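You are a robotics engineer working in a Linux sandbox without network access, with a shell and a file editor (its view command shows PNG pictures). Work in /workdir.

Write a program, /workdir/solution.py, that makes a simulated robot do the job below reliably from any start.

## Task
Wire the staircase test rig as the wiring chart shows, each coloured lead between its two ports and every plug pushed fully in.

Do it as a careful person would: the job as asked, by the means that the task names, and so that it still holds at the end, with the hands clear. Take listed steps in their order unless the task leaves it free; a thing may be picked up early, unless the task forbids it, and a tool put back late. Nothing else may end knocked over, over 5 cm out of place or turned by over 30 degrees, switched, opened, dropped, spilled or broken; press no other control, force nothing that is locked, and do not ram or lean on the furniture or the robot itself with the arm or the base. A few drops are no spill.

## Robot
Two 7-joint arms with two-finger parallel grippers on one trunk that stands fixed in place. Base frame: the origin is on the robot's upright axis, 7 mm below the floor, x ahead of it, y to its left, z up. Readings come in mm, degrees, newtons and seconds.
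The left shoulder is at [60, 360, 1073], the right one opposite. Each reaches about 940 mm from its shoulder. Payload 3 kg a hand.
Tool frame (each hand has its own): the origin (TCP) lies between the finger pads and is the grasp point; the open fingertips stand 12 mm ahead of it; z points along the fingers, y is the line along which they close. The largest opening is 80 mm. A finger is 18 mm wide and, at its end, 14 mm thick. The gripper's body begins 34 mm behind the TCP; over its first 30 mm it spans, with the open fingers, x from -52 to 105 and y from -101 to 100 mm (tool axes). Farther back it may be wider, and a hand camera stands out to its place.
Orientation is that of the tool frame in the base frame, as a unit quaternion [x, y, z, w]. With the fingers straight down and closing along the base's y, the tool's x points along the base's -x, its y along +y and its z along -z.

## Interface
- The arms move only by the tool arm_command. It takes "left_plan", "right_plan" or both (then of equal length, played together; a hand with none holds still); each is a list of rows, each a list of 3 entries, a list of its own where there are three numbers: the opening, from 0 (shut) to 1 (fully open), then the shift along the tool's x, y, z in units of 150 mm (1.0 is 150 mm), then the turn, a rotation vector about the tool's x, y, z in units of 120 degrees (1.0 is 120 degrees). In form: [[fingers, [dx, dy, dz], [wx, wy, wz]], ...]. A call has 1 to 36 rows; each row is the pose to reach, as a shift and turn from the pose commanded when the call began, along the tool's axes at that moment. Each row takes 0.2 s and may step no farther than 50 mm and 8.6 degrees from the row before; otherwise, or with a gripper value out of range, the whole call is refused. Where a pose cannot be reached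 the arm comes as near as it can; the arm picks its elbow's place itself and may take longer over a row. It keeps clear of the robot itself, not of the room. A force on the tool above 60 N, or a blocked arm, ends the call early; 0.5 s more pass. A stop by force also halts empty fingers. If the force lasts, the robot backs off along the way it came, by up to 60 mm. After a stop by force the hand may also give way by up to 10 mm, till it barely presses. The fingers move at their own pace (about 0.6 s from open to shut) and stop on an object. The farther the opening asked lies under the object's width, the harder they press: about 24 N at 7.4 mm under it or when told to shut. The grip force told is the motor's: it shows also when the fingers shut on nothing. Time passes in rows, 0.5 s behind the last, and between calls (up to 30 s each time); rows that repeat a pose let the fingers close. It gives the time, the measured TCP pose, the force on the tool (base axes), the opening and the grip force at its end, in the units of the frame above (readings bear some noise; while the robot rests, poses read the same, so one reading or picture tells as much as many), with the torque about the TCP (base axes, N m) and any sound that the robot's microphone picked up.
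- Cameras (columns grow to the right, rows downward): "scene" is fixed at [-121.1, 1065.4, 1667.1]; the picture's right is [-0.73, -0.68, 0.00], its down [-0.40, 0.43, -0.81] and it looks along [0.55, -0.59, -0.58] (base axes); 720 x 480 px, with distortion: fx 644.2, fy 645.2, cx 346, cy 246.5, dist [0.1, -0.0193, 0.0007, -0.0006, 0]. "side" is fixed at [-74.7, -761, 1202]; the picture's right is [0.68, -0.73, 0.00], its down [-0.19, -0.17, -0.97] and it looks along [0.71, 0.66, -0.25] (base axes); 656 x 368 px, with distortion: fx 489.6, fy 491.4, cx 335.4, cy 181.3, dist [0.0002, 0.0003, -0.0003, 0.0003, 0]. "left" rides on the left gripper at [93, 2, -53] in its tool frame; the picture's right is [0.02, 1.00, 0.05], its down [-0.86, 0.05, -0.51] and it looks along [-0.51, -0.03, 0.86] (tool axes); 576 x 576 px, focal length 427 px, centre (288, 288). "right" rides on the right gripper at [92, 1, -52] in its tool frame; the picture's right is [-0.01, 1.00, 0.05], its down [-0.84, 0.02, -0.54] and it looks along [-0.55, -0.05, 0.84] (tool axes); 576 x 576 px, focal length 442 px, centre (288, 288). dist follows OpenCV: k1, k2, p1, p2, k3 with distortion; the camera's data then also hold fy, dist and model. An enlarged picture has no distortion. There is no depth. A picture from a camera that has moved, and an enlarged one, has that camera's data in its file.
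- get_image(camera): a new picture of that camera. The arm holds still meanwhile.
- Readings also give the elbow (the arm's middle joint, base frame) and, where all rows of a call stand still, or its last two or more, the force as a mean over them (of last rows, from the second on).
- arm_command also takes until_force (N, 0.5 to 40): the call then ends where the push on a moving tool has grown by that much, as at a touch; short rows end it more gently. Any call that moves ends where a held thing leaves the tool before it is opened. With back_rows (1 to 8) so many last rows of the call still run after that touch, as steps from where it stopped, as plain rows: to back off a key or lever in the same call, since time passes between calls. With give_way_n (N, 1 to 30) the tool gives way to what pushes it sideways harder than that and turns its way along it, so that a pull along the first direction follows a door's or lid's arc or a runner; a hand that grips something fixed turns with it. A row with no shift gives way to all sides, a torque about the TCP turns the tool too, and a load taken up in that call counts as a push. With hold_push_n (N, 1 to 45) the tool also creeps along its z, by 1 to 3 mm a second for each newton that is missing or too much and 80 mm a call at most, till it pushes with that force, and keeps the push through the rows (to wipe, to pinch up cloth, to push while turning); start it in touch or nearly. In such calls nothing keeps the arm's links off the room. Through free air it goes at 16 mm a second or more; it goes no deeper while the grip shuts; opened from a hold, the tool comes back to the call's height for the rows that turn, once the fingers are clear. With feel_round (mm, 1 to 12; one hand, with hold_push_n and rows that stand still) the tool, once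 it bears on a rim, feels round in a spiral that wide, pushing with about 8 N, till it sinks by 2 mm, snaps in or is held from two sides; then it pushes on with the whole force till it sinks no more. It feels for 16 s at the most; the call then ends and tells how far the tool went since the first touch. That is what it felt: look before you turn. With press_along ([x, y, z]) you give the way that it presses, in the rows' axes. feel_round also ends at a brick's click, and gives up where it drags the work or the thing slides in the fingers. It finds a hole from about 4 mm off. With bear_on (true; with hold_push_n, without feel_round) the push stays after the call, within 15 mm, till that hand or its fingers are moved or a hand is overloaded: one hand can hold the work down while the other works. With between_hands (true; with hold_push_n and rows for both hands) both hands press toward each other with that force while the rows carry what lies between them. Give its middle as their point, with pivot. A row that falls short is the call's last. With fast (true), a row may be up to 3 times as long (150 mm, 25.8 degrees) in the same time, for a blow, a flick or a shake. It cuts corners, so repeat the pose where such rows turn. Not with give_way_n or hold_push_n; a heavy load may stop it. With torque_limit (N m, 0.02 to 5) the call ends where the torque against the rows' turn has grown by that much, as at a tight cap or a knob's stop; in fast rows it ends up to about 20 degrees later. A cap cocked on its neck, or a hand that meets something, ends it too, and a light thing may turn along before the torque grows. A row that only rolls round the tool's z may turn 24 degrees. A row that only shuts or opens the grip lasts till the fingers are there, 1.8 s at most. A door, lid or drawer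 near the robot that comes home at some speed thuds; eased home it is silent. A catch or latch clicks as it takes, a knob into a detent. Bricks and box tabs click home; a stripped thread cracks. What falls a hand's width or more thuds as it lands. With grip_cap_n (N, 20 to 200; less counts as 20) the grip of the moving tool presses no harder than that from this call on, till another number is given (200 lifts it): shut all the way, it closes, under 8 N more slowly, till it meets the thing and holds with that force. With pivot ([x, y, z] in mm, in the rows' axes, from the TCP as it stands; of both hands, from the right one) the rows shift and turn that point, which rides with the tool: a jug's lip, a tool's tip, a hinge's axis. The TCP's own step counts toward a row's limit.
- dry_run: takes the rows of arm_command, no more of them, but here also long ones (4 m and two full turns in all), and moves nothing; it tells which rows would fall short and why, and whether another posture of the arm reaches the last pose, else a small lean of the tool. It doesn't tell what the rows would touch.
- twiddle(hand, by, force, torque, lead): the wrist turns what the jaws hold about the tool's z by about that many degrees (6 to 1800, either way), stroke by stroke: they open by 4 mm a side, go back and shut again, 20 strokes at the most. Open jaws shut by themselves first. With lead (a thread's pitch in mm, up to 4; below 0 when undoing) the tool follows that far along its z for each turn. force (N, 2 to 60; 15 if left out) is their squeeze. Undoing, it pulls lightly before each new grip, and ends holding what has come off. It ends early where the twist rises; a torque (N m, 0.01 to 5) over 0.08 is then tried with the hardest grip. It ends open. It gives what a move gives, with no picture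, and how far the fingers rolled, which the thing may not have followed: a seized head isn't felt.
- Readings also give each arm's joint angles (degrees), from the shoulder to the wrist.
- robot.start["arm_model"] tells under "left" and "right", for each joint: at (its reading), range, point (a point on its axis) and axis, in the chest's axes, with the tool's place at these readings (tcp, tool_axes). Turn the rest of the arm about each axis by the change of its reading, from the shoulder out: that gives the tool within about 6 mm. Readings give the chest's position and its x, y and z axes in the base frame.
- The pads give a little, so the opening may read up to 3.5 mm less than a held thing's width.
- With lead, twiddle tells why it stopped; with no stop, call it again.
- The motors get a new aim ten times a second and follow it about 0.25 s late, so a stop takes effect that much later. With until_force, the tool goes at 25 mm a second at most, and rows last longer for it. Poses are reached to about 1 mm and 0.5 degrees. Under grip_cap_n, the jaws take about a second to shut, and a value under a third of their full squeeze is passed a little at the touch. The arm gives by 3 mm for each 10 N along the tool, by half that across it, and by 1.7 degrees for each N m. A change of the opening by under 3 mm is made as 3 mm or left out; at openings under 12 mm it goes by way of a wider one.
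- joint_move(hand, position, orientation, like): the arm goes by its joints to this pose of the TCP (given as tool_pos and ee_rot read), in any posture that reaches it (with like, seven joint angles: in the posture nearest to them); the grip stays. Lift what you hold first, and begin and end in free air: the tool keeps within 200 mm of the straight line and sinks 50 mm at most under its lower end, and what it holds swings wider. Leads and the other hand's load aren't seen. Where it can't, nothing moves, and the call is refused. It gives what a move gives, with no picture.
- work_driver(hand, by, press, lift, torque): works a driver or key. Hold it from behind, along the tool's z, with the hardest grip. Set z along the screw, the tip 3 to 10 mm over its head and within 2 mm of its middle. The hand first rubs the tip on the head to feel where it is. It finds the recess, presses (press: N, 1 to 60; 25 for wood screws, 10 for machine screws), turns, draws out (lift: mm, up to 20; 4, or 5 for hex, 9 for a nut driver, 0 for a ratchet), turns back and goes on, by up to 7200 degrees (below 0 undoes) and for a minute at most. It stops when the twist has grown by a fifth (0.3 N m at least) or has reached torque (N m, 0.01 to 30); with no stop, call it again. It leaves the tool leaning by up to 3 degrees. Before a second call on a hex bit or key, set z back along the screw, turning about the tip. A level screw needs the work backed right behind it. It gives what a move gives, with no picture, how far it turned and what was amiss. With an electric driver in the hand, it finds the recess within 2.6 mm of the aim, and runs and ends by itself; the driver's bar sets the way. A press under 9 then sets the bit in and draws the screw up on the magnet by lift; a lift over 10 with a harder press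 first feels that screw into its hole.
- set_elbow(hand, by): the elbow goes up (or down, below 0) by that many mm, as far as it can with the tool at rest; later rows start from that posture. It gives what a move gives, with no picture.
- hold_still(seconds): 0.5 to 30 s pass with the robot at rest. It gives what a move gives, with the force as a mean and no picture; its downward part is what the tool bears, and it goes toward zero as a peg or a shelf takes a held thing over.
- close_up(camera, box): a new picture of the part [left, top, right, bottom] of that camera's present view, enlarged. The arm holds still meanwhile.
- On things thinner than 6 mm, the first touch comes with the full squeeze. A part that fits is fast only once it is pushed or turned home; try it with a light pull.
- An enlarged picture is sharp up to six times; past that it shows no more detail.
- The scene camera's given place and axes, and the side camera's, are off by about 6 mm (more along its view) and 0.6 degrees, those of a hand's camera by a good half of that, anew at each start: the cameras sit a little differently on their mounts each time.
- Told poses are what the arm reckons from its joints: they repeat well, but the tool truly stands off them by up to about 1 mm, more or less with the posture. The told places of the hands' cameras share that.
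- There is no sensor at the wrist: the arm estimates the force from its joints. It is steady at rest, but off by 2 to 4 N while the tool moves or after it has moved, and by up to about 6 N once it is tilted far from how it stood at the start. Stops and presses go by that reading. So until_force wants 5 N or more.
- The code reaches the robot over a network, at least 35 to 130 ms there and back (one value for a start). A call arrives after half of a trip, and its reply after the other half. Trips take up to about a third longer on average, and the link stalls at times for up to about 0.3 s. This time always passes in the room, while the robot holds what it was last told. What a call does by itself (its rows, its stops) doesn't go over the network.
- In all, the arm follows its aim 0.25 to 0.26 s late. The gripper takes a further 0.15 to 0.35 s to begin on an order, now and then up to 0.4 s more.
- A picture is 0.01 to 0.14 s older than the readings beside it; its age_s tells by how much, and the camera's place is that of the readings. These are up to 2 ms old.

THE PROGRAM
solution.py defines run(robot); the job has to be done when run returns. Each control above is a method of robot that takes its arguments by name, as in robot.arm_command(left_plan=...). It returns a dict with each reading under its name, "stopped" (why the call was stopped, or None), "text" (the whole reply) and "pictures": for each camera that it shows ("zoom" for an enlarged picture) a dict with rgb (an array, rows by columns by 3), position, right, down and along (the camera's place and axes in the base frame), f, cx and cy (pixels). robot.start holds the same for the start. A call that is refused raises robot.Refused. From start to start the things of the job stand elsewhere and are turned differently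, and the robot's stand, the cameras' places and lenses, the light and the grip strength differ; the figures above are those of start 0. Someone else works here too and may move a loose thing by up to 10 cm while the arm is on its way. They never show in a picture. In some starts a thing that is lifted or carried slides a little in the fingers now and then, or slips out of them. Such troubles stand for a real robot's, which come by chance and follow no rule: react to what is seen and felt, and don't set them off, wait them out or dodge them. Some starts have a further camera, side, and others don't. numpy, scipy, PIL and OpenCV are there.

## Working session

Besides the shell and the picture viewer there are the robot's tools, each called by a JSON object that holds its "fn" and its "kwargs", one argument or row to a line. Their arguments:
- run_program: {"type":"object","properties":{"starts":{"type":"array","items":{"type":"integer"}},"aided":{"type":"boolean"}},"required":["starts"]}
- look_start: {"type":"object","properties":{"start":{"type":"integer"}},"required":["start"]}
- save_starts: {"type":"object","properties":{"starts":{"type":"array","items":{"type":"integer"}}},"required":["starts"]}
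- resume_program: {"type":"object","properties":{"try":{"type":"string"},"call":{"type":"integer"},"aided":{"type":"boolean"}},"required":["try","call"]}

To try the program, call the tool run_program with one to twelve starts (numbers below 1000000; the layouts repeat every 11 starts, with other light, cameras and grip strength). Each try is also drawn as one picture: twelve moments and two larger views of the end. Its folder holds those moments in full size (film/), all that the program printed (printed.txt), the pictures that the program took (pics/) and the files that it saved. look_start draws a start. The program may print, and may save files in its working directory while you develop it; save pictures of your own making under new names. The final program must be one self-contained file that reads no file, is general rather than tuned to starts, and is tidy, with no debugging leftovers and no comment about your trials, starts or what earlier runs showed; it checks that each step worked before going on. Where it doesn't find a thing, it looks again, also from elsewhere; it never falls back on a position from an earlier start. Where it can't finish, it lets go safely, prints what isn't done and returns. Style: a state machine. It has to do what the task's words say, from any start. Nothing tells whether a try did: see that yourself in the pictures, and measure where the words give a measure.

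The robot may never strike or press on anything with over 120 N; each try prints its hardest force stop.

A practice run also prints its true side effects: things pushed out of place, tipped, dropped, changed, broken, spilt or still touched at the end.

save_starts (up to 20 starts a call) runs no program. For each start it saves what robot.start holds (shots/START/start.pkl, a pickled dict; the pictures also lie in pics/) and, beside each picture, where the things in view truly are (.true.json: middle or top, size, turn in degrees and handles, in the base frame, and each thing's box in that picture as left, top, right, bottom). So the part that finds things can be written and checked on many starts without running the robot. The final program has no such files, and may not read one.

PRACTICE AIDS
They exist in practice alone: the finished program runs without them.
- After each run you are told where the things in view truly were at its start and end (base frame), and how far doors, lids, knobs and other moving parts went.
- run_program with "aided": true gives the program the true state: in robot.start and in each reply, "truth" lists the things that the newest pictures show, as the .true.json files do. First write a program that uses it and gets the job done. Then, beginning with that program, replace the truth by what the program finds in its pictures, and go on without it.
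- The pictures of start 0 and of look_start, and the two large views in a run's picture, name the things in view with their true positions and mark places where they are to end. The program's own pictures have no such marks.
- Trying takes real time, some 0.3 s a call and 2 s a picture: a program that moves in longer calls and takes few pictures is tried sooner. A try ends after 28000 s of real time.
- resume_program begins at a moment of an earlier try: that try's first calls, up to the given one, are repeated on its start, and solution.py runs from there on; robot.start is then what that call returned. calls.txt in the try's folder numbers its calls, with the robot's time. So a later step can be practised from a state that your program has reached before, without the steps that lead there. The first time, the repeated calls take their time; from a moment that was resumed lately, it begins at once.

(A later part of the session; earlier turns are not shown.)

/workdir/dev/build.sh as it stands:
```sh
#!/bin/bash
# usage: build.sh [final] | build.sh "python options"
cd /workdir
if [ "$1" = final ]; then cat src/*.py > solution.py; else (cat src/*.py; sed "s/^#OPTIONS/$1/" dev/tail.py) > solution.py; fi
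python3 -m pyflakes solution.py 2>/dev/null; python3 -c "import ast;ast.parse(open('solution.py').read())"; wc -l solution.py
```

```bash
cd /workdir && cat src/40_plan.py; cat dev/tail.py
```

```text
# Points on the hand's underside, front and back, on its camera and on its fingers (tool frame).
HAND = np.vstack([
    box(np.linspace(-22, 22, 6), np.linspace(-102, 102, 26), [-34]),
    box((-42, -32, 32, 42), np.linspace(-102, 102, 26), [-37]),
    box((-52, 52), np.linspace(-102, 102, 26), (-42, -60, -80, -110)),
    box((65, 80, 100), (-22, 0, 22), [-42]),
    box([118], (-22, 0, 22), (-66, -100)),
    box((-11, 11), (-39, 39), [-20]),
    box((-9, 9), (-26, -12, 12, 26), [FINGER_TIP])])

# Ways to grip, the best first: the hand's turn against the plug or the cord, and its tilt.
WAYS_TO_PLUG_IN = list(itertools.product((0, 15, -15, 30, -30), (18, 13)))
WAYS_TO_MOVE = [(skew + turn, tilt) for skew in (0, 25, -25) for tilt in (0, 25, -25, -40) for turn in (0, 180)]
GRIP_BACK = 17.0
NUDGE = 36.0

# A cord keeps a bend in its middle; this is how far each boot lies from that bend.
LEG = 150.0


def touch_height(tilt):
    """The TCP's height when the fingertips touch the bench."""
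    return FINGER_TIP * np.cos(np.radians(tilt)) + FINGER_HALF_WIDTH * abs(np.sin(np.radians(tilt))) + 0.5


def middle_of(plug):
    return plug.to_base([-BODY / 2, 0, 0])


def boot_of(plug):
    return plug.to_base([-BODY - BOOT, 0, 0])


def plug_with_boot_at(place, yaw):
    return Frame.pointing(place + (BODY + BOOT) * heading(yaw), yaw)


def towed(plug, point, target):
    """Where a plug comes to lie when its cord is drawn from that point to the target."""
    boot = boot_of(plug)
    pull, line = max(apart(boot, target) - apart(boot, point), 0.0), yaw_of(boot - target)
    return plug_with_boot_at(boot - pull * heading(line), line + wrap(plug.bearing - line) * np.exp(-pull / 40))


class Job:
    """A grip on a lead that lies on the bench, or with no width a touch from above.

    With a route, it only serves to move the lead along that.
    """

    def __init__(self, colour, arm, pose, width, plug):
        self.colour, self.arm, self.pose, self.width, self.plug = colour, arm, pose, width, plug
        self.opening = self.route = None


class Hold:
    """How a plug sits in the fingers: its place in the tool frame, and the tilt that makes it level."""

    def __init__(self, pose, plug):
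        self.place = pose.to_local(plug.origin) * [1, 0, 1]
        x, _, z = plug.axes[:, 0] @ pose.axes
        self.tilt = float(np.degrees(np.arctan2(z, -x)))

    @staticmethod
    def after_grip(pose, plug):
        """The closing fingers turn a lying plug into line with them."""
        return Hold(pose, Frame.pointing(plug.to_base([-GRIP_BACK, 0, 0]) + GRIP_BACK * heading(pose.yaw), pose.yaw))

    def pose_for(self, origin, yaw):
        """The tool pose that has the plug level at that place."""
        pose = Pose(origin, yaw, self.tilt)
        return pose.shifted(-pose.axes @ self.place)

    def plug_at(self, pose):
        return Frame.pointing(pose.to_base(self.place), pose.yaw, pose.tilt - self.tilt)


class Planner:
    """Finds grips and ways that are clear on the bench map."""

    def __init__(self, bench_map, arms):
        self.map, self.rig, self.arms = bench_map, bench_map.rig, arms
        self.failed_grips = []

    def nearest_first(self, point):
        return sorted(self.arms, key=lambda arm: np.linalg.norm(arm.shoulder - point))

    def arms_for(self, port):
        """The arms that reach a port with a plug, the nearer one first."""
        pose = Pose(self.rig.seat(port).to_base([-GRIP_BACK, 0, 8]), self.rig.yaw, WAYS_TO_PLUG_IN[0][1])
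        near, far = self.nearest_first(pose.origin)
        return [near, far] if far.reaches(pose) else [near]

    # Grips.

    def fits(self, arm, pose):
        return arm.reaches(pose) and self.map.clears(pose.to_base(HAND))

    def hand_poses(self, point, along, ways, arms):
        """The poses with the fingertips on the bench at a point, in which a hand has room."""
        for (turn, tilt), arm in itertools.product(ways, arms):
            place = point - heading(along + turn) * FINGER_TIP * np.sin(np.radians(tilt))
            place[2] = arm.rig.bench + touch_height(tilt)
            pose = Pose(place, arm.unwound(place, along + turn), tilt)
            if self.fits(arm, pose):
                yield arm, pose

    def has_room(self, plug, arms):
        """Whether one of the hands has room to take a plug squarely, whatever lies beside it on the bench."""
        return any(self.hand_poses(plug.to_base([-GRIP_BACK, 0, 0]), plug.bearing, WAYS_TO_PLUG_IN[:1], arms))

    def finger_room(self, pose, opening):
        across = opening / 2 + np.linspace(0, FINGER_THICKNESS, 8)
        tips = box(np.linspace(-FINGER_HALF_WIDTH, FINGER_HALF_WIDTH, 10), np.r_[across, -across], (FINGER_TIP, 2))
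        return self.map.room[self.map.index(pose.to_base(tips))].min()

    def has_failed(self, pose):
        return any(apart(failed.origin, pose.origin) < 6 and np.abs(failed.angles - pose.angles).max() < 4.5
                   for failed in self.failed_grips)

    def grips(self, colour, point, along, ways, arms, plug=None):
        """The grips on a plug, or else on a cord, whose fingers come down on bare bench."""
        for arm, pose in self.hand_poses(point, along, ways, arms):
            job = Job(colour, arm, pose, 2 * (HALF_BODY if plug else CORD_RADIUS), plug)
            skew = np.radians(pose.yaw - along)
            span = (job.width + 2 * FINGER_HALF_WIDTH * abs(np.sin(skew))) / abs(np.cos(skew))
            room, job.opening = max((self.finger_room(pose, span + play), span + play) for play in (5, 7, 9, 11, 14))
            if room >= 2.0 and not self.has_failed(pose):
                yield job

    def plug_grips(self, colour, plug, ways, arms):
        return self.grips(colour, plug.to_base([-GRIP_BACK, 0, 0]), plug.bearing, ways, arms, plug)

    def cord_grips(self, colour, cord, k):
        return self.grips(colour, cord[k], yaw_of(cord[k - 2] - cord[k + 2]), WAYS_TO_MOVE, self.nearest_first(cord[k]))

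    def take(self, colour, plug, port):
        """A grip with which the plug can be put into the port, or None."""
        arms = self.arms_for(port)
        for job in self.plug_grips(colour, plug, WAYS_TO_PLUG_IN, arms):
            seated = Hold.after_grip(job.pose, plug).pose_for(self.rig.ports[port], self.rig.yaw)
            if job.arm is arms[0] or job.arm.reaches(seated):
                return job
        return None

    # Ways.

    def route(self, arm, poses, heights, load=np.zeros((0, 3))):
        """The poses at the first of the heights at which the way through them is clear, or None."""
        points = np.vstack([HAND, load])
        for height in heights:
            lifted = [pose.at_height(arm.rig.bench + height) for pose in poses]
            way = (pose for here, there in zip(lifted, lifted[1:]) for pose in here.towards(there, 8.0, 5.0))
            if all(arm.reaches(pose) and self.map.clears(pose.to_base(points)) for pose in way):
                return lifted
        return None

    def carry_route(self, arm, hold, goal):
        """The way of a held plug round the rig's front corner to above the goal, or None."""
        start = arm.pose
        _, y, _ = self.rig.to_local(start.origin)
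        end = self.rig.half_length + 45
        corner = [Pose(self.rig.spot(-85, np.sign(y) * end), *goal.angles)] if abs(y) > end else []
        plug = hold.plug_at(start).to_base(box(np.linspace(-BODY, PIN, 7), (-7, 7), [-HALF_BODY]))
        routes = (self.route(arm, [start, *between, goal], (60, 75, 95, 130), start.to_local(plug))
                  for between in (corner, []))
        return next(filter(None, routes), None)

    def best_move(self, colour, options):
        """Of (worth, grip, the pose in which to let go), the best one that has a clear way; or None."""
        between_leads = self.map.room_for(colour, leads_only=True)
        for _, job, goal in sorted(options, key=lambda option: -option[0])[:400]:
            line = np.linspace(job.pose.origin, goal.origin, 40)
            over_hanging_cords = np.any(self.rig.faces(line) & (between_leads[self.map.index(line)] < 20))
            heights = touch_height(goal.tilt) + np.array([55] if over_hanging_cords else [15, 35])
            job.route = self.fits(job.arm, goal) and self.route(job.arm, [job.pose, goal], heights)
            if job.route:
                return job
        return None

    # Moving a lead to where it can be taken.

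    def ease(self, plug, arms, room):
        """From 0 to 1: how surely one of the hands could take a plug that came to lie about there."""
        free = np.clip((room[self.map.index(middle_of(plug))] - 18) / 30, 0, 1)
        if not (free and self.has_room(plug, arms)):
            return 0.0
        variants = [Frame.pointing(plug.to_base([ahead, aside, 0]), plug.bearing + turn)
                    for ahead, aside, turn in ((25, 0, 0), (5, 20, 20), (5, -20, -20))]
        return free * (1 + sum(self.has_room(variant, arms) for variant in variants)) / 4

    def places_for(self, colour, plug, port, anchor):
        """Where a plug could be laid so as to be taken for its port, as (worth, the plug there).

        A plug that is let go swings into line with its cord, so each place comes with the turn that the cord favours.
        """
        mate = anchor or next((other for other in self.map.plugs[colour] if other is not plug), plug)
        bend = (boot_of(plug) + boot_of(mate) - LEG * (plug.axes[:, 0] + mate.axes[:, 0])) / 2
        bend_side = anchor.to_base([-BODY - BOOT - LEG, 0, 0]) if anchor else bend
        mate_line = mate.to_base(box(range(-100, 16, 10), [0], [0]))
        room, arms, places = self.map.room_for(colour), self.arms_for(port), []
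        for x, y in box(range(-160, 101, 20), range(-560, 561, 20)):
            boot = self.rig.spot(x, y, HALF_BODY)
            span = apart(boot, boot_of(mate))
            if span < 55 or apart(boot, plug.origin) > 480 or anchor and span > 1.75 * LEG:
                continue
            splay = np.degrees(np.arccos(min(span / LEG / 2, 1)))
            yaw = min(yaw_of(boot - boot_of(mate)) + np.array([splay, -splay]),
                      key=lambda yaw: apart(boot - LEG * heading(yaw), bend_side))
            laid, new_bend = plug_with_boot_at(boot, yaw), boot - LEG * heading(yaw)
            if self.rig.distance(new_bend) < 20 or np.linalg.norm(mate_line - middle_of(laid), axis=1).min() < 50:
                continue
            ease = self.ease(laid, arms, room)
            if ease:
                effort = (apart(boot, boot_of(plug)) + apart(new_bend, bend)) / CORD_LENGTH
                places.append((3 * ease - 2 * self.rig.faces(boot) - effort, laid))
        return sorted(places, key=lambda place: -place[0])[:60]

    def shift(self, colour, plug, port, anchor):
        """A job that lays one plug elsewhere, holding it or the stiff piece of cord behind it; or None."""
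        cord = self.map.trace(colour, plug, 80.0)
        holds = [(0, self.plug_grips(colour, plug, WAYS_TO_MOVE, self.nearest_first(plug.origin)))]
        holds += [(k, self.cord_grips(colour, cord, k)) for k in range(3, len(cord) - 2, 2)]
        jobs = [(k, job) for k, grips in holds for job in itertools.islice(grips, 4)][:16]
        options = []
        for (k, job), (worth, laid) in itertools.product(jobs, self.places_for(colour, plug, port, anchor) if jobs else []):
            turn = wrap(laid.bearing - plug.bearing)
            goal = Pose(laid.to_base(plug.to_local(job.pose.origin)), job.pose.yaw + turn, job.pose.tilt)
            if apart(laid.origin, plug.origin) > 25 + 2 * k:
                options.append((worth - 0.05 * k - 0.003 * abs(turn) - 0.005 * abs(job.pose.tilt), job, goal))
        return self.best_move(colour, options)

    def nudge(self, colour, plug, ways):
        """A job that slides a plug aside under the shut fingers, away from what lies against it; or None."""
        for side in (1, -1):
            away = side * plug.axes[:, 1]
            lane = middle_of(plug) + np.outer([-NUDGE / 2, 20, NUDGE, NUDGE + 15], away)
            crowded, *ahead = self.map.room[self.map.index(lane)]
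            leaves_rig = self.rig.distance(lane[-1]) > self.rig.distance(lane[0]) + NUDGE
            nudged = Frame(plug.origin + NUDGE * away, plug.axes)
            if crowded > 9 or min(ahead) < 9 or not (leaves_rig or self.has_room(nudged, self.arms)):
                continue
            point = middle_of(plug) + (FINGER_THICKNESS - 4.5) * away
            for arm, pose in self.hand_poses(point, plug.bearing, ways, self.nearest_first(point)):
                job = Job(colour, arm, pose.shifted(2 * HALF_BODY * UP), 0.0, plug)
                job.opening, job.route = 0.0, [job.pose.shifted(NUDGE * away)]
                if self.fits(arm, job.route[0]) and not self.has_failed(job.pose):
                    return job
        return None

    def haul(self, colour, plug, anchor):
        """A job that draws the loose end of a plugged-in lead out into the open, as far as its cord allows; or None."""
        length, room, options = CORD_LENGTH * self.rig.scale, self.map.room_for(colour), []
        cord = self.map.trace(colour, plug, length - 90)
        for k in range(4, len(cord) - 2, 2):
            grips = itertools.islice(self.cord_grips(colour, cord, k), 1)
            for job, way in itertools.product(grips, range(100, 261, 16)):
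                target = boot_of(anchor) + 0.88 * (length - 4 * k) * heading(self.rig.yaw + way)
                goal = job.pose.shifted((target - job.pose.origin) * [1, 1, 0])
                pull = apart(boot_of(plug), target) - apart(boot_of(plug), cord[k])
                clear = min(room[self.map.index(target)], 60)
                if pull > 20 and clear > 15:
                    uncrowded = min(self.finger_room(job.pose, 20.0), 7.0) / 3
                    options.append((min(pull, 150) / 50 + clear / 30 + uncrowded - self.rig.faces(target), job, goal))
        return self.best_move(colour, options)

    def tow_grips(self, colour):
        """The best few grips to tow a loose lead by, as (flaw, grip). It is best held squarely in its bend."""
        middle, grips = CORD_LENGTH * self.rig.scale / 2, []
        ends = np.mean([boot_of(plug) for plug in self.map.plugs[colour]], axis=0)
        for plug in self.map.plugs[colour]:
            cord = self.map.trace(colour, plug, middle + 24)
            for k in range(4, len(cord) - 2):
                for job in itertools.islice(self.cord_grips(colour, cord, k), 1):
                    slant = abs(heading(job.pose.yaw) @ heading(yaw_of(ends - cord[k])))
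                    flaw = abs(4 * k - middle) / 60 + 1.5 * slant
                    grips.append((flaw + abs(job.opening - 17.6) / 30 + abs(job.pose.tilt) / 200, job))
        return sorted(grips, key=lambda grip: grip[0])[:9:3]

    def tow(self, colour, port):
        """A job that draws a loose lead by its cord till its plugs are easy to take, or None."""
        plugs, rig = self.map.plugs[colour], self.rig
        ends = np.mean([boot_of(plug) for plug in plugs], axis=0)
        room, between_leads = self.map.room_for(colour), self.map.room_for(colour, leads_only=True)
        spots, options = box(range(-225, 50, 30), range(-630, 631, 30)), []
        for (flaw, job), (x, y) in itertools.product(self.tow_grips(colour), spots):
            point = job.pose.origin
            target = rig.spot(x, y, point[2] - rig.bench)
            pull = apart(ends, target) - apart(ends, point)
            swing = wrap(yaw_of(ends - target) - yaw_of(ends - point))
            bend = target - (LEG - apart(ends, point)) * heading(yaw_of(ends - target))
            if pull < 30 or abs(swing) > 80 or apart(point, target) > 340 or rig.to_local(bend)[0] < -240:
                continue
            moved = [towed(plug, point, target) for plug in plugs]
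            trails = np.array([np.linspace(boot_of(plug), target, 40) for plug in plugs])
            if np.any(rig.distance(trails) < np.minimum(rig.distance(trails[:, :1]), 30) - 5):
                continue
            first = max(self.ease(plug, self.arms_for(port), room) for plug in moved)
            if not first:
                continue
            lie = np.linspace(target, np.mean([plug.origin for plug in moved], axis=0), 20)
            spacing = abs((boot_of(plugs[0]) - boot_of(plugs[-1])) @ heading(yaw_of(ends - target) + 90))
            worth = (2 * first + min(self.ease(plug, self.arms, room) for plug in moved)
                     + min(between_leads[self.map.index(lie)].min(), 45) / 30
                     + min(abs(rig.to_local(lie)[:, 1]).min(), 400) / 150
                     - max(36 - spacing, 0) * np.exp(-pull / 120) / 12 * (len(plugs) - 1))
            effort = (flaw + apart(point, target) / 400 + abs(swing) / 100
                      + 2 * np.mean(between_leads[self.map.index(trails)] < 8))
            options.append((worth - effort, job, Pose(target, job.pose.yaw + swing, job.pose.tilt)))
        return self.best_move(colour, options)




import pickle, io, zlib, time, traceback, base64

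def snap_dump(M):
    class P(pickle.Pickler):
        def persistent_id(s, o):
            if isinstance(o, type) and globals().get(o.__name__) is o and o.__module__ == Frame.__module__: return ('cls', o.__name__)
            if o is M.robot: return ('robot',)
            if isinstance(o, np.ndarray) and o.size > 200000 and not (M.map is not None and o is M.map.cells): return ('big', o.shape)
    f = io.BytesIO(); P(f).dump(M.__dict__); return zlib.compress(f.getvalue())

def snap_load(blob, robot):
    class U(pickle.Unpickler):
        def persistent_load(s, p):
            return globals()[p[1]] if p[0] == 'cls' else robot if p[0] == 'robot' else np.zeros(p[1], np.uint8)
    M = Traced.__new__(Traced); M.__dict__.update(U(io.BytesIO(zlib.decompress(blob))).load())
    if M.map is not None:
        old = dict(M.map.__dict__); M.map.__init__(old['rig'], old.get('chart_row') or [M.rig.spot(330, 170), M.rig.spot(300, -130)]); M.map.cells, M.map.plugs = old['cells'], old['plugs']; M.map.tops = M.map.heights(M.seated); M.map.room = M.map.room_for(None)
    for a in M.arms.values(): a.port_offset = float(np.ravel(a.__dict__.get('port_offset', 0))[0]); a.__dict__.setdefault('heard_snap', False); a.__dict__.setdefault('first_joints', [0, -22, 0, 141, 0, 61, 0])
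    M.__dict__.setdefault('was_sent_on', False); M.__dict__.setdefault('pushes', [0] * 10); M.__dict__.setdefault('gaps', np.zeros(10))
    return M

class Recorder:
    def __init__(s, robot):
        s.robot, s.start, s.Refused, s.n = robot, robot.start, robot.Refused, 0
        s.f = open('record.pkl', 'wb')
    def put(s, *item):
        pickle.dump(item, s.f); s.f.flush()
    def __getattr__(s, name):
        def call(**kw):
            s.n += 1
            try: rep = getattr(s.robot, name)(**kw)
            except s.Refused as e:
                s.put('call', name, kw, str(e)); raise
            r = dict(rep); r['pictures'] = {k: dict(v, rgb=cv2.imencode('.png', v['rgb'])[1]) for k, v in (rep.get('pictures') or {}).items()}
            s.put('call', name, kw, r)
            return rep
        return call

class Traced(WiringMachine):
    def go(M, state):
        while state:
            name = state.__name__; R = M.arm.readings
            if hasattr(M.robot, 'put'): M.robot.put('state', name, M.robot.n, snap_dump(M))
            info = ''
            if name in ('approach', 'touch_down'): info = f"{COLOURS[M.job.colour]} {'cord' if not M.job.plug else 'plug' if M.job.width else 'NUDGE'} {M.job.arm.name} {M.rig.to_local(M.job.pose.origin)[:2].round()} {M.job.pose.angles[:2].round()} op {M.job.opening:.0f}" + (f" -> {M.rig.to_local(M.job.route[-1].origin)[:2].round()} {M.job.route[-1].yaw:.0f}" if M.job.route else '')
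            if name in ('insert',): info = f"port {M.port} tilt {M.hold.tilt:.1f} place {M.hold.place.round(1)}"
            if name == 'check_seat' and not M.arm.heard_snap: print('NO SNAP')
            if name in ('push',): info = f"depth {M.depth():.1f} off {(M.rig.axes.T @ (M.arm.pose.origin - M.at_port(0).origin))[1:].round(1)}"
            print(f"[{M.robot.n} {R['clock']:.0f}s] {name} {info}")
            try: state = state()
            except (Trouble, M.robot.Refused) as trouble:
                print(f"  TROUBLE {name}: {trouble} | {R.get('stopped')}")
                state = M.after_trouble(state)
            if M.troubles > DEV_TROUBLES or R['clock'] > DEV_CLOCK: print('DEV STOP'); break
    def carry_to(M, goal):
        M.carries = getattr(M, 'carries', 0) + 1
        rng = np.random.default_rng(int(M.rig.origin.sum() * 1000)); when = rng.choice(np.arange(1, 12), 3, replace=False)[:DEV_DROPS]; frac = rng.uniform(0.1, 1.2, 20)[M.carries % 20]
        if M.carries in when:
            route = M.planner.carry_route(M.arm, M.hold, goal); way = M.arm.path(route, 10.0, 7.0)
            M.creep(*way[:int(len(way) * frac) + 1], force=10.0); M.arm.set_fingers(30.0); M.arm.set_fingers(0.0)
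            print('DEVDROP', M.rig.to_local(M.arm.pose.origin).round(), M.arm.opening); raise Trouble('dropped')
        WiringMachine.carry_to(M, goal)
    def park(M, arm):
        j = arm.readings[arm.name + '_joint angles']; WiringMachine.park(M, arm)
        if abs(j[2]) > 55: print('   untwist', arm.name[0], round(j[2]), round(arm.readings[arm.name + '_joint angles'][2]))
    def gap_at(M, *a):
        gap = WiringMachine.gap_at(M, *a); print('   gap', a[1], gap if gap is None else round(gap, 2)); return gap

DEV_TROUBLES, DEV_CLOCK, RESUME, DEV_DROPS = 8, 2500, None, 0
#OPTIONS

def run(robot):
    robot = Recorder(robot); t = time.time()
    try:
        if RESUME:
            M = snap_load(base64.b64decode(RESUME[2]), robot); robot.n = RESUME[1]; M.arm.readings.update({k: v for k, v in robot.start.items() if k != 'pictures'}); M.troubles = 0; M.go(getattr(M, RESUME[0]))
        else:
            M = Traced(robot); M.go(M.locate_rig)
    except Exception:
        traceback.print_exc(file=__import__('sys').stdout)
    print('real', round(time.time() - t)); print(' ' * 3000)
```

```bash
cd /workdir && cat src/20_rig.py src/25_chart.py src/30_see.py
```

```text
class Rig(Frame):
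    """The test rig's port face."""

    def __init__(self, origin, yaw, scale):
        super().__init__(origin, Frame.pointing(origin, yaw).axes)
        self.yaw, self.scale = yaw, scale
        self.inward, self.leftward = self.axes[:, 0], self.axes[:, 1]
        self.ports = self.origin + np.outer(PORT_Y * scale, self.leftward)
        self.bench = self.origin[2] - PORT_HEIGHT * scale
        self.depth, self.half_length = RIG_DEPTH * scale, RIG_HALF_LENGTH * scale

    def spot(self, x, y, height=0.0):
        """A point by its place in the rig's frame and its height over the bench."""
        return self.to_base([x, y, self.bench + height - self.origin[2]])

    def solid(self, margin):
        ends = (-self.half_length - margin, self.half_length + margin)
        case = box((-margin, self.depth + margin), ends, (0, RIG_HEIGHT * self.scale + margin))
        controls = box((20, self.depth - 20), (-self.half_length + 30, self.half_length - 40), [ROCKER_HEIGHT])
        return np.array([self.spot(*corner) for corner in np.vstack([case, controls])])

    def distance(self, points):
        """How far points lie outside the rig's outline, seen from above; below 0 inside."""
        local = self.to_local(points)
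        x, y = np.abs(local[..., 0] - self.depth / 2) - self.depth / 2, np.abs(local[..., 1]) - self.half_length
        return np.hypot(np.maximum(x, 0), np.maximum(y, 0)) + np.minimum(np.maximum(x, y), 0)

    def faces(self, points):
        """Whether points lie before the ports, where the cords of seated plugs hang."""
        local = self.to_local(points)
        return (local[..., 0] < 0) & (np.abs(local[..., 1]) < self.half_length + 20)

    def seat(self, port):
        """The frame of a plug that is fully in that port."""
        return Frame(self.ports[port], self.axes)


def peak_offset(before, at, after):
    return 0.5 * (before - after) / min(before - 2 * at + after, -1e-9)


def find_discs(picture, rig, middle, half_size, per_mm, least, upper_part=False):
    """Pixels of the dark port discs that show on a patch of the rig's face, the best first."""
    across, down = (np.arange(-half, half, 1 / per_mm) for half in half_size)
    grid = middle + across[None, :, None] * rig.leftward - down[:, None, None] * UP
    grey = picture.grey()
    face = picture.resample(grey, grid, float(np.median(grey)))
    reach = int(1.4 * DISC_RADIUS * per_mm)
    radius = np.hypot(*np.mgrid[-reach:reach + 1, -reach:reach + 1]) / (per_mm * rig.scale)
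    pattern = (radius > DISC_RADIUS) + 0.7 * ((radius > RING_RADII[0]) & (radius < RING_RADII[1]))
    pattern = cv2.GaussianBlur(pattern.astype(np.float32), (0, 0), 0.4 * per_mm)
    if upper_part:
        pattern = pattern[:reach + int(1.5 * per_mm)]
    match = cv2.matchTemplate(face, pattern, cv2.TM_CCOEFF_NORMED)
    depth = cv2.matchTemplate(face, pattern, cv2.TM_CCOEFF) / (pattern.var() * pattern.size)
    match[depth < 10] = 0
    peaks = (match == ndimage.maximum_filter(match, 2 * reach)) & (match > least)
    found = []
    for row, col in sorted(np.argwhere(peaks[1:-1, 1:-1]) + 1, key=lambda at: -match[tuple(at)])[:40]:
        y = across[col + reach] + peak_offset(*match[row, col - 1:col + 2]) / per_mm
        z = down[row + reach] + peak_offset(*match[row - 1:row + 2, col]) / per_mm
        found.append(picture.project(middle + y * rig.leftward - z * UP))
    return np.reshape(found, (-1, 2))


def find_rig(picture, target):
    """The rig, roughly, from the spacing of its ports in a picture aimed at `target`; or None."""
    facing = Rig(target, yaw_of(target - picture.origin), 1.0)
    spots = picture.on_plane(find_discs(picture, facing, target, (330, 130), 1.5, 0.6), target)
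    best, best_score = None, 6.0
    for a, b in itertools.permutations(spots, 2):
        length, yaw = np.linalg.norm(a - b), yaw_of(a - b) - 90.0
        if length < 180 or abs(wrap(yaw)) > 50:
            continue
        for i, j in itertools.combinations(range(len(PORT_Y)), 2):
            scale = length / (PORT_Y[i] - PORT_Y[j])
            if 0.8 < scale < 1.25:
                ports = a + np.outer(PORT_Y - PORT_Y[i], (a - b) * scale / length)
                miss = np.linalg.norm(ports[:, None] - spots, axis=2).min(axis=1)
                score = np.clip(1 - (miss / 4.0) ** 2, 0, 1).sum()
                if score > best_score:
                    best, best_score = Rig((ports[0] + ports[-1]) / 2, wrap(yaw), scale), score
    return best


def sight_ports(picture, rig):
    """The ports that show in a picture: their numbers and pixels."""
    pixels = find_discs(picture, rig, rig.origin, (240, 40), 3.0, 0.8)
    if not len(pixels):
        return np.zeros(0, int), pixels
    offsets = picture.on_plane(pixels, rig.origin, rig.inward)[:, None] - rig.ports
    numbers = np.linalg.norm(offsets, axis=2).argmin(axis=1)
    offsets = offsets[np.arange(len(pixels)), numbers]
    rim = picture.f * 1.5 * DISC_RADIUS / picture.to_local(rig.ports[numbers])[:, 2:]
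    good = np.linalg.norm(offsets - np.median(offsets, axis=0), axis=1) < 9
    good &= np.all((pixels > rim) & (pixels < picture.rgb.shape[0] - rim), axis=1)
    return numbers[good], pixels[good]


def adjust(rig, sightings):
    """Fits the rig and the camera's seat on its mount to all sightings. Also gives the error left (mm)."""
    def errors(values):
        ports = Rig(values[:3], *values[3:5]).ports
        parts = []
        for data, numbers, pixels in sightings:
            picture = Picture(data, values[5:])
            mm_per_pixel = picture.to_local(ports[numbers])[:, 2:] / picture.f
            parts.append(((picture.project(ports[numbers]) - pixels) * mm_per_pixel).ravel())
        return np.concatenate(parts)

    def weighted(values):
        return np.r_[errors(values) / 0.5, (values[4] - 1) / 0.03, values[5:8] / 4.0, values[8:] / 0.4]

    fit = optimize.least_squares(weighted, np.r_[rig.origin, rig.yaw, rig.scale, np.zeros(6)],
                                 loss="soft_l1", f_scale=2.0, x_scale="jac").x
    return Rig(fit[:3], *fit[3:5]), fit[5:], float(np.sqrt(np.mean(errors(fit) ** 2)))


CHART_INKS = np.array([[0.63, 0.4, 0.28], [0.25, 0.25, 0.27], [1.1, 0.95, 0.22], [1.0, 0.25, 0.22], [0.25, 0.45, 1.0]])


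def read_wiring(picture, rig):
    """Each colour's two ports, from the chart's row of ten coloured dots, and the pixels of its ends; or None."""
    ratio = cv2.GaussianBlur(picture.rgb.astype(np.float32), (0, 0), 0.8) / (cv2.medianBlur(picture.rgb, 31) + 1.0)
    ink = np.clip(1 - ratio.min(axis=2), 0, 1).astype(np.float32)
    roundish = cv2.GaussianBlur(cv2.erode(ink, disc_kernel(1)), (0, 0), 2.0)
    rows, cols = np.nonzero((roundish == ndimage.maximum_filter(roundish, 11)) & (roundish > 0.25))
    dots = np.column_stack([cols, rows])
    unlike = np.linalg.norm(ratio[rows, cols, None] - CHART_INKS, axis=2)
    rightward = picture.project(rig.ports[-1]) - picture.project(rig.ports[0])

    even = (PORT_Y[0] - PORT_Y) / np.ptp(PORT_Y)
    slants = np.linspace(-0.3, 0.4, 15)[:, None]
    spacings = even * (1 + slants) / (1 + slants * even)
    best, least = None, 0.012
    for first, last in itertools.permutations(dots, 2):
        span = last - first
        length = np.linalg.norm(span)
        if length < 150 or span @ rightward < 0.85 * length * np.linalg.norm(rightward):
            continue
        in_line = np.flatnonzero(np.abs((dots - first) @ [span[1], -span[0]]) < 3.0 * length)
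        if len(in_line) < len(PORT_Y):
            continue
        gaps = np.abs(spacings[..., None] - (dots[in_line] - first) @ span / length ** 2)
        misses = gaps.min(axis=2).max(axis=1)
        row = unlike[in_line[gaps[misses.argmin()].argmin(axis=1)]]
        wiring = {colour: np.flatnonzero(row.argmin(axis=1) == colour).tolist() for colour in range(len(COLOURS))}
        if misses.min() < least and row.min(axis=1).max() < 0.35 and all(len(two) == 2 for two in wiring.values()):
            best, least = (wiring, (first, last)), misses.min()
    return best


def triangulate(pictures, pixels):
    """The point nearest to the lines of sight through a pixel of each picture."""
    rays = [picture.rays(pixel) for picture, pixel in zip(pictures, pixels)]
    across = [np.eye(3) - np.outer(ray, ray) / (ray @ ray) for ray in rays]
    return np.linalg.solve(sum(across), sum(part @ picture.origin for part, picture in zip(across, pictures)))


def relative_to_bench(picture, likely_bench):
    """The picture's colours as multiples of the bench top's colour around each pixel."""
    rgb = cv2.GaussianBlur(picture.rgb.astype(np.float32), (0, 0), 0.7) + 2.0
    small = cv2.resize(rgb, None, fx=0.25, fy=0.25, interpolation=cv2.INTER_AREA)
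    typical = np.median(rgb[likely_bench] if likely_bench.any() else rgb.reshape(-1, 3), axis=0)
    bench = np.broadcast_to(typical, small.shape)
    for _ in range(3):
        change = np.log(small / bench)
        alike = ((np.ptp(change, axis=2) < 0.1) & (np.abs(change.mean(axis=2)) < 0.25)).astype(np.float32)
        weight = cv2.GaussianBlur(alike, (0, 0), 8)[..., None]
        bench = (cv2.GaussianBlur(small * alike[..., None], (0, 0), 8) + 1e-3 * typical) / (weight + 1e-3)
    return rgb / cv2.resize(bench, rgb.shape[1::-1])


def label_colours(ratio):
    """For each pixel the lead colour that it shows, or FREE."""
    r, g, b = np.moveaxis(ratio, -1, 0)
    hue = np.clip((g - b) / np.maximum(r - b, 0.05), -0.1, 1.5)
    reddish = (hue <= 0.62) & ((r - g) / r > 0.17) & ((r - b) / r > 0.17) & (g < 0.9)
    vivid = reddish & ((r - g) / r + 0.5 * (r - 1 - hue) > 0.38)
    vivid_around, reddish_around = (cv2.GaussianBlur(mask.astype(np.float32), (0, 0), 4) for mask in (vivid, reddish))
    on_red_lead = vivid_around > 0.25 * reddish_around
    labels = np.full(r.shape, FREE, np.uint8)
    labels[((b - r) / b > 0.62) | (((b - r) / b > 0.42) & (b > 0.95))] = BLUE
    labels[(hue > 0.62) & ((r - b) / r > 0.42) & (r > 0.6)] = YELLOW
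    labels[vivid & on_red_lead] = RED
    labels[~grown(labels != FREE, 2) & reddish & ~on_red_lead] = BROWN
    labels[~grown(labels != FREE, 2) & (np.maximum(r, g) < np.where(b > 1.15 * r, 0.64, 0.56))] = BLACK
    return labels


def plug_solids(scale, roll):
    """Points on a plug's rounded body, rolled about its axis, and on its boot."""
    ball = np.array([heading(yaw, pitch) for yaw in range(0, 360, 18) for pitch in range(-90, 91, 18)])
    core = HALF_BODY - BODY_ROUNDING
    corners = box((BODY_ROUNDING - BODY, -BODY_ROUNDING), (-core, core), (-core, core))
    body = (corners[:, None] + BODY_ROUNDING * ball).reshape(-1, 3)
    ring = np.array([heading(90, pitch) for pitch in range(0, 360, 15)])
    boot = np.vstack([ring * BOOT_RADII[0] - [BODY, 0, 0], ring * BOOT_RADII[1] - [BODY + BOOT, 0, 0]])
    return Rotation.from_euler("x", roll, degrees=True).apply(body) * scale, boot * scale


def plug_outline(picture, plug, solids):
    """Pixels along a plug's outline, a millimetre apart, and the outward step of a millimetre at each."""
    per_mm = picture.f / picture.to_local(plug.origin)[2]
    hulls = [cv2.convexHull(picture.project(plug.to_base(solid)).astype(np.float32))[:, 0] for solid in solids]
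    cord = picture.project(plug.to_base([solids[1][:, 0].min(), 0, 0]))
    pixels, normals = [], []
    for hull, other in zip(hulls, hulls[::-1]):
        edges = np.roll(hull, -1, axis=0) - hull
        lengths = np.linalg.norm(edges, axis=1) + 1e-9
        starts = np.r_[0, np.cumsum(lengths)]
        along = np.arange(0, starts[-1], per_mm)
        edge = np.searchsorted(starts, along, "right") - 1
        direction = edges[edge] / lengths[edge, None]
        points = hull[edge] + direction * (along - starts[edge])[:, None]
        keep = np.array([cv2.pointPolygonTest(other, tuple(point), True) < -0.5 * per_mm for point in points.tolist()])
        keep &= np.linalg.norm(points - cord, axis=1) > 0.9 * BOOT_RADII[1] * per_mm
        pixels.append(points[keep])
        normals.append(direction[keep][:, ::-1] * [per_mm, -per_mm])
    return np.vstack(pixels), np.vstack(normals)


def fit_plug(picture, likeness, hidden, plug, scale, turn_axis, stages, trust=0.0):
    """Shifts and turns a plug in the plane across `turn_axis` till `likeness` falls most across its outline.

    Each stage gives the reach of the shifts along and across the plug and their step, then the reach
    and the step of the turns, then the rolls to try. `trust` is the price of each millimetre or degree.
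    Also gives the share of the visible outline that is borne out, and that outline's length.
    """
    def values(image, pixels):
        return cv2.remap(image, pixels.astype(np.float32), None, cv2.INTER_LINEAR)

    def span(reach, step):
        return np.arange(-reach, reach + step / 2, step)

    visible = (~hidden).astype(np.float32)
    share = length = 0.0
    for along, across, step, turn_reach, turn_step, rolls in stages:
        middle = plug.to_base([-BODY / 2, 0, 0])
        per_mm = picture.f / picture.to_local(middle)[2]
        band = max(1.0, step)
        soft = cv2.GaussianBlur(likeness.astype(np.float32), (0, 0), 0.6 * band * per_mm)
        directions = [plug.axes[:, 0], np.cross(turn_axis, plug.axes[:, 0])]
        shifts = box(span(along, step), span(across, step)) @ directions
        moves = (picture.project(middle + shifts) - picture.project(middle))[:, None]
        options = []
        for solids, angle in itertools.product([plug_solids(scale, roll) for roll in rolls], span(turn_reach, turn_step)):
            axes = Rotation.from_rotvec(angle * turn_axis, degrees=True).as_matrix() @ plug.axes
            turned = Frame(middle + axes[:, 0] * BODY / 2, axes)
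            pixels, normals = plug_outline(picture, turned, solids)
            seen = values(visible, pixels + moves)
            inside, outside = (values(soft, pixels + moves + way * normals) for way in (-band, band))
            support, flaws = (seen * (inside - outside)).sum(axis=1), (seen * (1 - inside) ** 2).sum(axis=1)
            score = (support - flaws) / (seen.sum(axis=1) + 10.0) - trust * (np.linalg.norm(shifts, axis=1) + abs(angle))
            k = score.argmax()
            options.append((score[k], support[k], seen[k].sum(), Frame(turned.origin + shifts[k], axes)))
        _, support, length, plug = max(options, key=lambda option: option[0])
        share = support / max(length, 1.0)
    return plug, share, length


# Which way each lead's colour differs from the bench's, in log red/green, green/blue and brightness.
LEAD_TINTS = np.array([[0.8, 0.6, 0], [-0.1, -0.2, -0.97], [0.1, 1.0, 0], [1.0, -0.05, 0], [-0.65, -0.76, 0]])


def likeness_to(picture, colour, plug):
    """From 0 to 1: how much each pixel looks like the plug of that colour that is about there."""
    r, g, b = np.moveaxis(np.log(cv2.GaussianBlur(picture.rgb.astype(np.float32), (0, 0), 0.7) + 6.0), -1, 0)
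    looks = np.dstack([r - g, g - b, np.max([r, g, b], axis=0) * (colour == BLACK)])
    looks -= np.median(looks[picture.covering(plug.to_base(box((-90, 0), (-40, 40), (-40, 10))))], axis=0)
    along = looks @ LEAD_TINTS[colour]
    strength = along - 0.8 * np.linalg.norm(looks - along[..., None] * LEAD_TINTS[colour], axis=2)
    level = np.percentile(strength[picture.covering(plug.to_base(box((-45, 5), (-7, 7), (-7, 7))))], 88)
    return np.clip((strength / max(level, 0.25) - 0.2) / 0.5, 0, 1)


def moving_likeness(colour, first, plug_then, picture, plug):
    """The likeness to a held plug, without what stayed behind when it was moved since the first picture."""
    pixels = np.moveaxis(np.indices(picture.rgb.shape[:2])[::-1], 0, -1)
    places_then = picture.on_plane(pixels, plug.origin, plug.axes[:, 1]) + plug_then.origin - plug.origin
    before = first.resample(likeness_to(first, colour, plug_then).astype(np.float32), places_then)
    return np.minimum(likeness_to(picture, colour, plug), cv2.dilate(before, disc_kernel(2)))


def find_lying_plugs(picture, labels, colour, rig):
    """What looks like plugs of one colour lying on the bench, the clearest first."""
    mask = labels == colour
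    hidden = (labels == UNSEEN) | grown((labels < FREE) & (labels != BLACK) & ~mask, 1)
    level = (rig.bench + HALF_BODY * rig.scale) * UP
    rows, cols = np.nonzero(mask)
    places = picture.on_plane(np.column_stack([cols, rows]), level)
    thickness = distance_to(~mask)[rows, cols] * picture.to_local(places)[:, 2] / picture.f
    found = []
    for _ in range(8):
        if not len(thickness) or thickness.max() < 0.7 * HALF_BODY:
            break
        place = places[thickness.argmax()]
        start = Frame.pointing(place + [BODY / 2, 0, 0], 0.0)
        plug, share, length = fit_plug(picture, mask, hidden, start, rig.scale, UP,
                                       [(14, 14, 2.0, 175, 10, [0]), (3, 3, 0.5, 10, 2, [0, 45])])
        thickness[np.linalg.norm(places - place, axis=1) < 8] = 0
        middle = plug.to_base([-BODY / 2, 0, 0])
        known = any(np.linalg.norm(other.to_local(middle) + [BODY / 2, 0, 0]) < 10 for other, _ in found)
        if share > 0.5 and length > 50 and not known:
            found.append((plug, share))
            local = plug.to_local(places)
            thickness[(np.abs(local[:, 0] + BODY / 2) < BODY / 2 + 4) & (np.abs(local[:, 1]) < HALF_BODY + 2)] = 0
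    return [plug for plug, _ in sorted(found, key=lambda item: -item[1])]


class BenchMap:
    """What lies where on the bench, and how high it stands, in cells of 1 mm along the rig's axes."""

    CORNER = np.array([-260.0, -820.0])
    SHAPE = (600, 1640)
    FOOTPRINT = np.vstack([box(np.arange(-BODY, 0, 0.5), np.arange(-6, 6.1, 0.5), [0]),
                           box(np.arange(-BODY - BOOT, PIN, 0.5), np.arange(-1.5, 1.6, 0.5), [0])])

    def __init__(self, rig, chart_row):
        self.rig, self.chart_row = rig, chart_row
        self.cells = np.full(self.SHAPE, UNSEEN, np.uint8)
        self.plugs = {colour: [] for colour in range(len(COLOURS))}
        self.x, self.y = np.indices(self.SHAPE) + self.CORNER[:, None, None]
        self.grid = self.x[..., None] * rig.inward + self.y[..., None] * rig.leftward + rig.spot(0, 0, CORD_RADIUS)
        self.tops, self.room = self.heights([]), self.room_for(None)

    def index(self, points):
        at = np.rint(self.rig.to_local(points)[..., :2] - self.CORNER).astype(int)
        at = np.minimum(np.maximum(at, 0), np.array(self.SHAPE) - 1)
        return at[..., 0], at[..., 1]

    def heights(self, taken_ports):
        """The height of what stands on each cell or within 6 mm of it; leads don't count."""
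        rig, x, y = self.rig, np.abs(self.x - self.rig.depth / 2), np.abs(self.y)
        tops = np.full(self.SHAPE, -100.0, np.float32)
        tops[(self.cells == BLOCKED) & (self.x > -100) & (rig.distance(self.grid) > 30)] = 400.0
        left, right = self.chart_row
        on_chart = Frame.pointing((left + right) / 2, yaw_of(left - right) - 90).to_local(self.grid)
        tops[(on_chart[..., 0] > -CHART_FRONT) & (np.abs(on_chart[..., 1]) < apart(left, right) / 2 + CHART_SIDE)] = 400.0
        tops[(x < 14) & (y < rig.half_length + 24)] = BRACKET_HEIGHT
        tops[(x < rig.depth / 2) & (y < rig.half_length)] = RIG_HEIGHT * rig.scale
        tops[(x < rig.depth / 2 - 8) & (y < rig.half_length - 18)] = ROCKER_HEIGHT * rig.scale
        for port in taken_ports:
            beside = np.abs(self.y - PORT_Y[port] * rig.scale)
            tops[(beside < HALF_BODY) & (self.x <= 0) & (self.x > -BODY - BOOT)] = PORT_HEIGHT + HALF_BODY
        return cv2.dilate(tops, disc_kernel(6))

    def room_for(self, colour, leads_only=False):
        """How far each cell lies from all but that lead; specks don't count."""
        taken = self.cells < FREE if leads_only else self.cells != FREE
        if colour is not None:
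            taken &= ~grown(self.cells == colour, 3)
        _, patches, sizes, _ = cv2.connectedComponentsWithStats(taken.astype(np.uint8))
        return distance_to(taken & (sizes[patches, cv2.CC_STAT_AREA] > 8))

    def clears(self, points):
        return bool(np.all(points[..., 2] - self.rig.bench > self.tops[self.index(points)] + 4.0))

    def block_beyond_edge(self):
        """The bench's front edge runs along the rig; it is where the rows of cells cease to be mostly free."""
        front = self.cells[self.x[:, 0] < -140]
        beyond = np.flatnonzero((front == FREE).sum(axis=1) < 0.4 * (front != UNSEEN).sum(axis=1))
        self.cells[:beyond.max(initial=-1) + 1] = BLOCKED

    def update(self, picture, fingers, taken_ports):
        """Enters what the picture shows."""
        rig = self.rig
        around_plug = box((-BODY - BOOT - 3, 0), (-10, 10), (-10, 10))
        hidden = picture.covering(rig.solid(4.0), *fingers,
                                  *(rig.seat(port).to_base(around_plug) for port in taken_ports))
        ratio = relative_to_bench(picture, ~hidden & picture.covering(
            np.array([rig.spot(x, y) for x, y in box((-180, 200), (-560, 560))])))
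        labels = label_colours(ratio)
        change = np.log(ratio)
        strange = (np.ptp(change, axis=2) > 0.16) | (change.mean(axis=2) > 0.2) | (change.mean(axis=2) < -0.42)
        labels[(labels == FREE) & strange] = BLOCKED
        labels[hidden] = UNSEEN

        pixels = np.clip(picture.project(self.grid), -1e4, 1e4).astype(np.float32)
        offset = self.grid - picture.origin
        pixels[np.hypot(offset[..., 0], offset[..., 1]) > -2.2 * offset[..., 2]] = -1e4
        pixels[[0, -1]] = pixels[:, [0, -1]] = -1e4
        cells = cv2.remap(labels, pixels, None, cv2.INTER_NEAREST, borderValue=UNSEEN)
        seen = cells != UNSEEN
        bulky = (distance_to(distance_to(cells == FREE) > 22) < 25) & (cells != FREE) & seen
        _, patches, sizes, _ = cv2.connectedComponentsWithStats(bulky.astype(np.uint8))
        bulky &= sizes[patches, cv2.CC_STAT_AREA] > 900

        rows, cols = np.nonzero(labels < FREE)
        at = self.index(picture.on_plane(np.column_stack([cols, rows]), rig.spot(0, 0, CORD_RADIUS)))
        no_lead = bulky[at] | ~seen[at]
        labels[rows[no_lead], cols[no_lead]] = BLOCKED
        shown = {colour: find_lying_plugs(picture, labels, colour, rig) for colour in self.plugs}

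        # A plug is entered with its true outline, not with the wider one that a slanted view gives it.
        for colour, plugs in shown.items():
            for plug in plugs:
                own = picture.covering(plug.to_base(box((-BODY, 1), (-8, 8), (-7, 7))))
                labels[own & ((labels == colour) | (labels == BLACK))] = FREE
        cells = cv2.remap(labels, pixels, None, cv2.INTER_NEAREST, borderValue=UNSEEN)
        cells[cells == BLOCKED] = FREE
        cells[bulky] = BLOCKED
        self.cells[seen] = cells[seen]
        self.block_beyond_edge()
        well_seen = distance_to(~seen) > 12
        for colour, plugs in shown.items():
            plugs = [plug for plug in plugs if len(self.trace(colour, plug, 60.0)) > 3
                     or any(apart(plug.origin, known.origin) < 15 for known in self.plugs[colour])]
            earlier = [plug for plug in self.plugs[colour]
                       if not well_seen[self.index(plug.to_base(box((-BODY - BOOT, 0), [0], [0])))].all()
                       and all(np.linalg.norm(plug.origin - new.origin) > 10 for new in plugs)]
            self.plugs[colour] = (plugs + earlier)[:2]
            for plug in plugs:
                at = self.index(plug.to_base(self.FOOTPRINT * rig.scale))
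                self.cells[at] = np.where(self.cells[at] < FREE, self.cells[at], colour)
        self.tops, self.room = self.heights(taken_ports), self.room_for(None)

    def trace(self, colour, plug, longest):
        """Points along the cord, 4 mm apart, from a plug's boot on for as far as the cord shows."""
        own = cv2.GaussianBlur((self.cells == colour).astype(np.float32), (0, 0), 1.3)
        covered = grown((self.cells < FREE) & (self.cells != colour), 2) | (self.cells > FREE)
        worth = np.maximum(np.minimum(own, 0.8) - 0.3, np.where(covered, -0.05, -0.6))
        turns = np.array([0, -5, 5, -12, 12, -22, 22.0])
        paths = plug.to_base([[[-(BODY + BOOT) * self.rig.scale, 0, 0]]])
        yaws, scores = np.array([yaw_of(-plug.axes[:, 0])]), np.zeros(1)
        best, best_score = paths[0], 0.0
        for _ in range(int(longest / 4)):
            parent = np.repeat(np.arange(len(paths)), len(turns))
            turn = np.tile(turns, len(paths))
            yaws = yaws[parent] + turn
            ends = paths[parent, -1] + 4.0 * np.column_stack(
                [np.cos(np.radians(yaws)), np.sin(np.radians(yaws)), np.zeros(len(yaws))])
            gain = worth[self.index(ends)]
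            visited = np.linalg.norm(paths[parent] - ends[:, None], axis=2).min(axis=1) < 3.0
            scores = scores[parent] + np.where(visited, np.minimum(gain, 0), gain) - (turn / 40) ** 2
            order = np.argsort(-scores)
            _, first = np.unique(np.rint(np.c_[ends[order, :2], yaws[order] / 8]), axis=0, return_index=True)
            keep = order[np.sort(first)[:50]]
            paths = np.concatenate([paths[parent[keep]], ends[keep, None]], axis=1)
            yaws, scores = yaws[keep], scores[keep]
            if scores[0] > best_score:
                best, best_score = paths[0], scores[0]
        return best

    def lies_under(self, colour, others):
        """Whether one of the other leads crosses above this one: near its loose plugs, and farther along."""
        gap = ~grown(self.cells == colour, 1) & grown(np.isin(self.cells, others), 1)
        near = far = 0
        for plug in self.plugs[colour]:
            line = np.vstack([plug.to_base(box(range(0, -40, -4), [0], [0])), self.trace(colour, plug, CORD_LENGTH / 2)])
            covered = gap[self.index(np.linspace(line[:-1], line[1:], 4, endpoint=False))].sum(axis=0)
            near, far = near + covered[:22].sum(), far + covered[22:].sum()
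        return near > 1, far > 1
```

```bash
cd /workdir && dev/build.sh "DEV_CLOCK=2400; DEV_TROUBLES=10" && rm -rf tmp/src_029 && cp -r src tmp/src_029
```

```text
1681 solution.py
```

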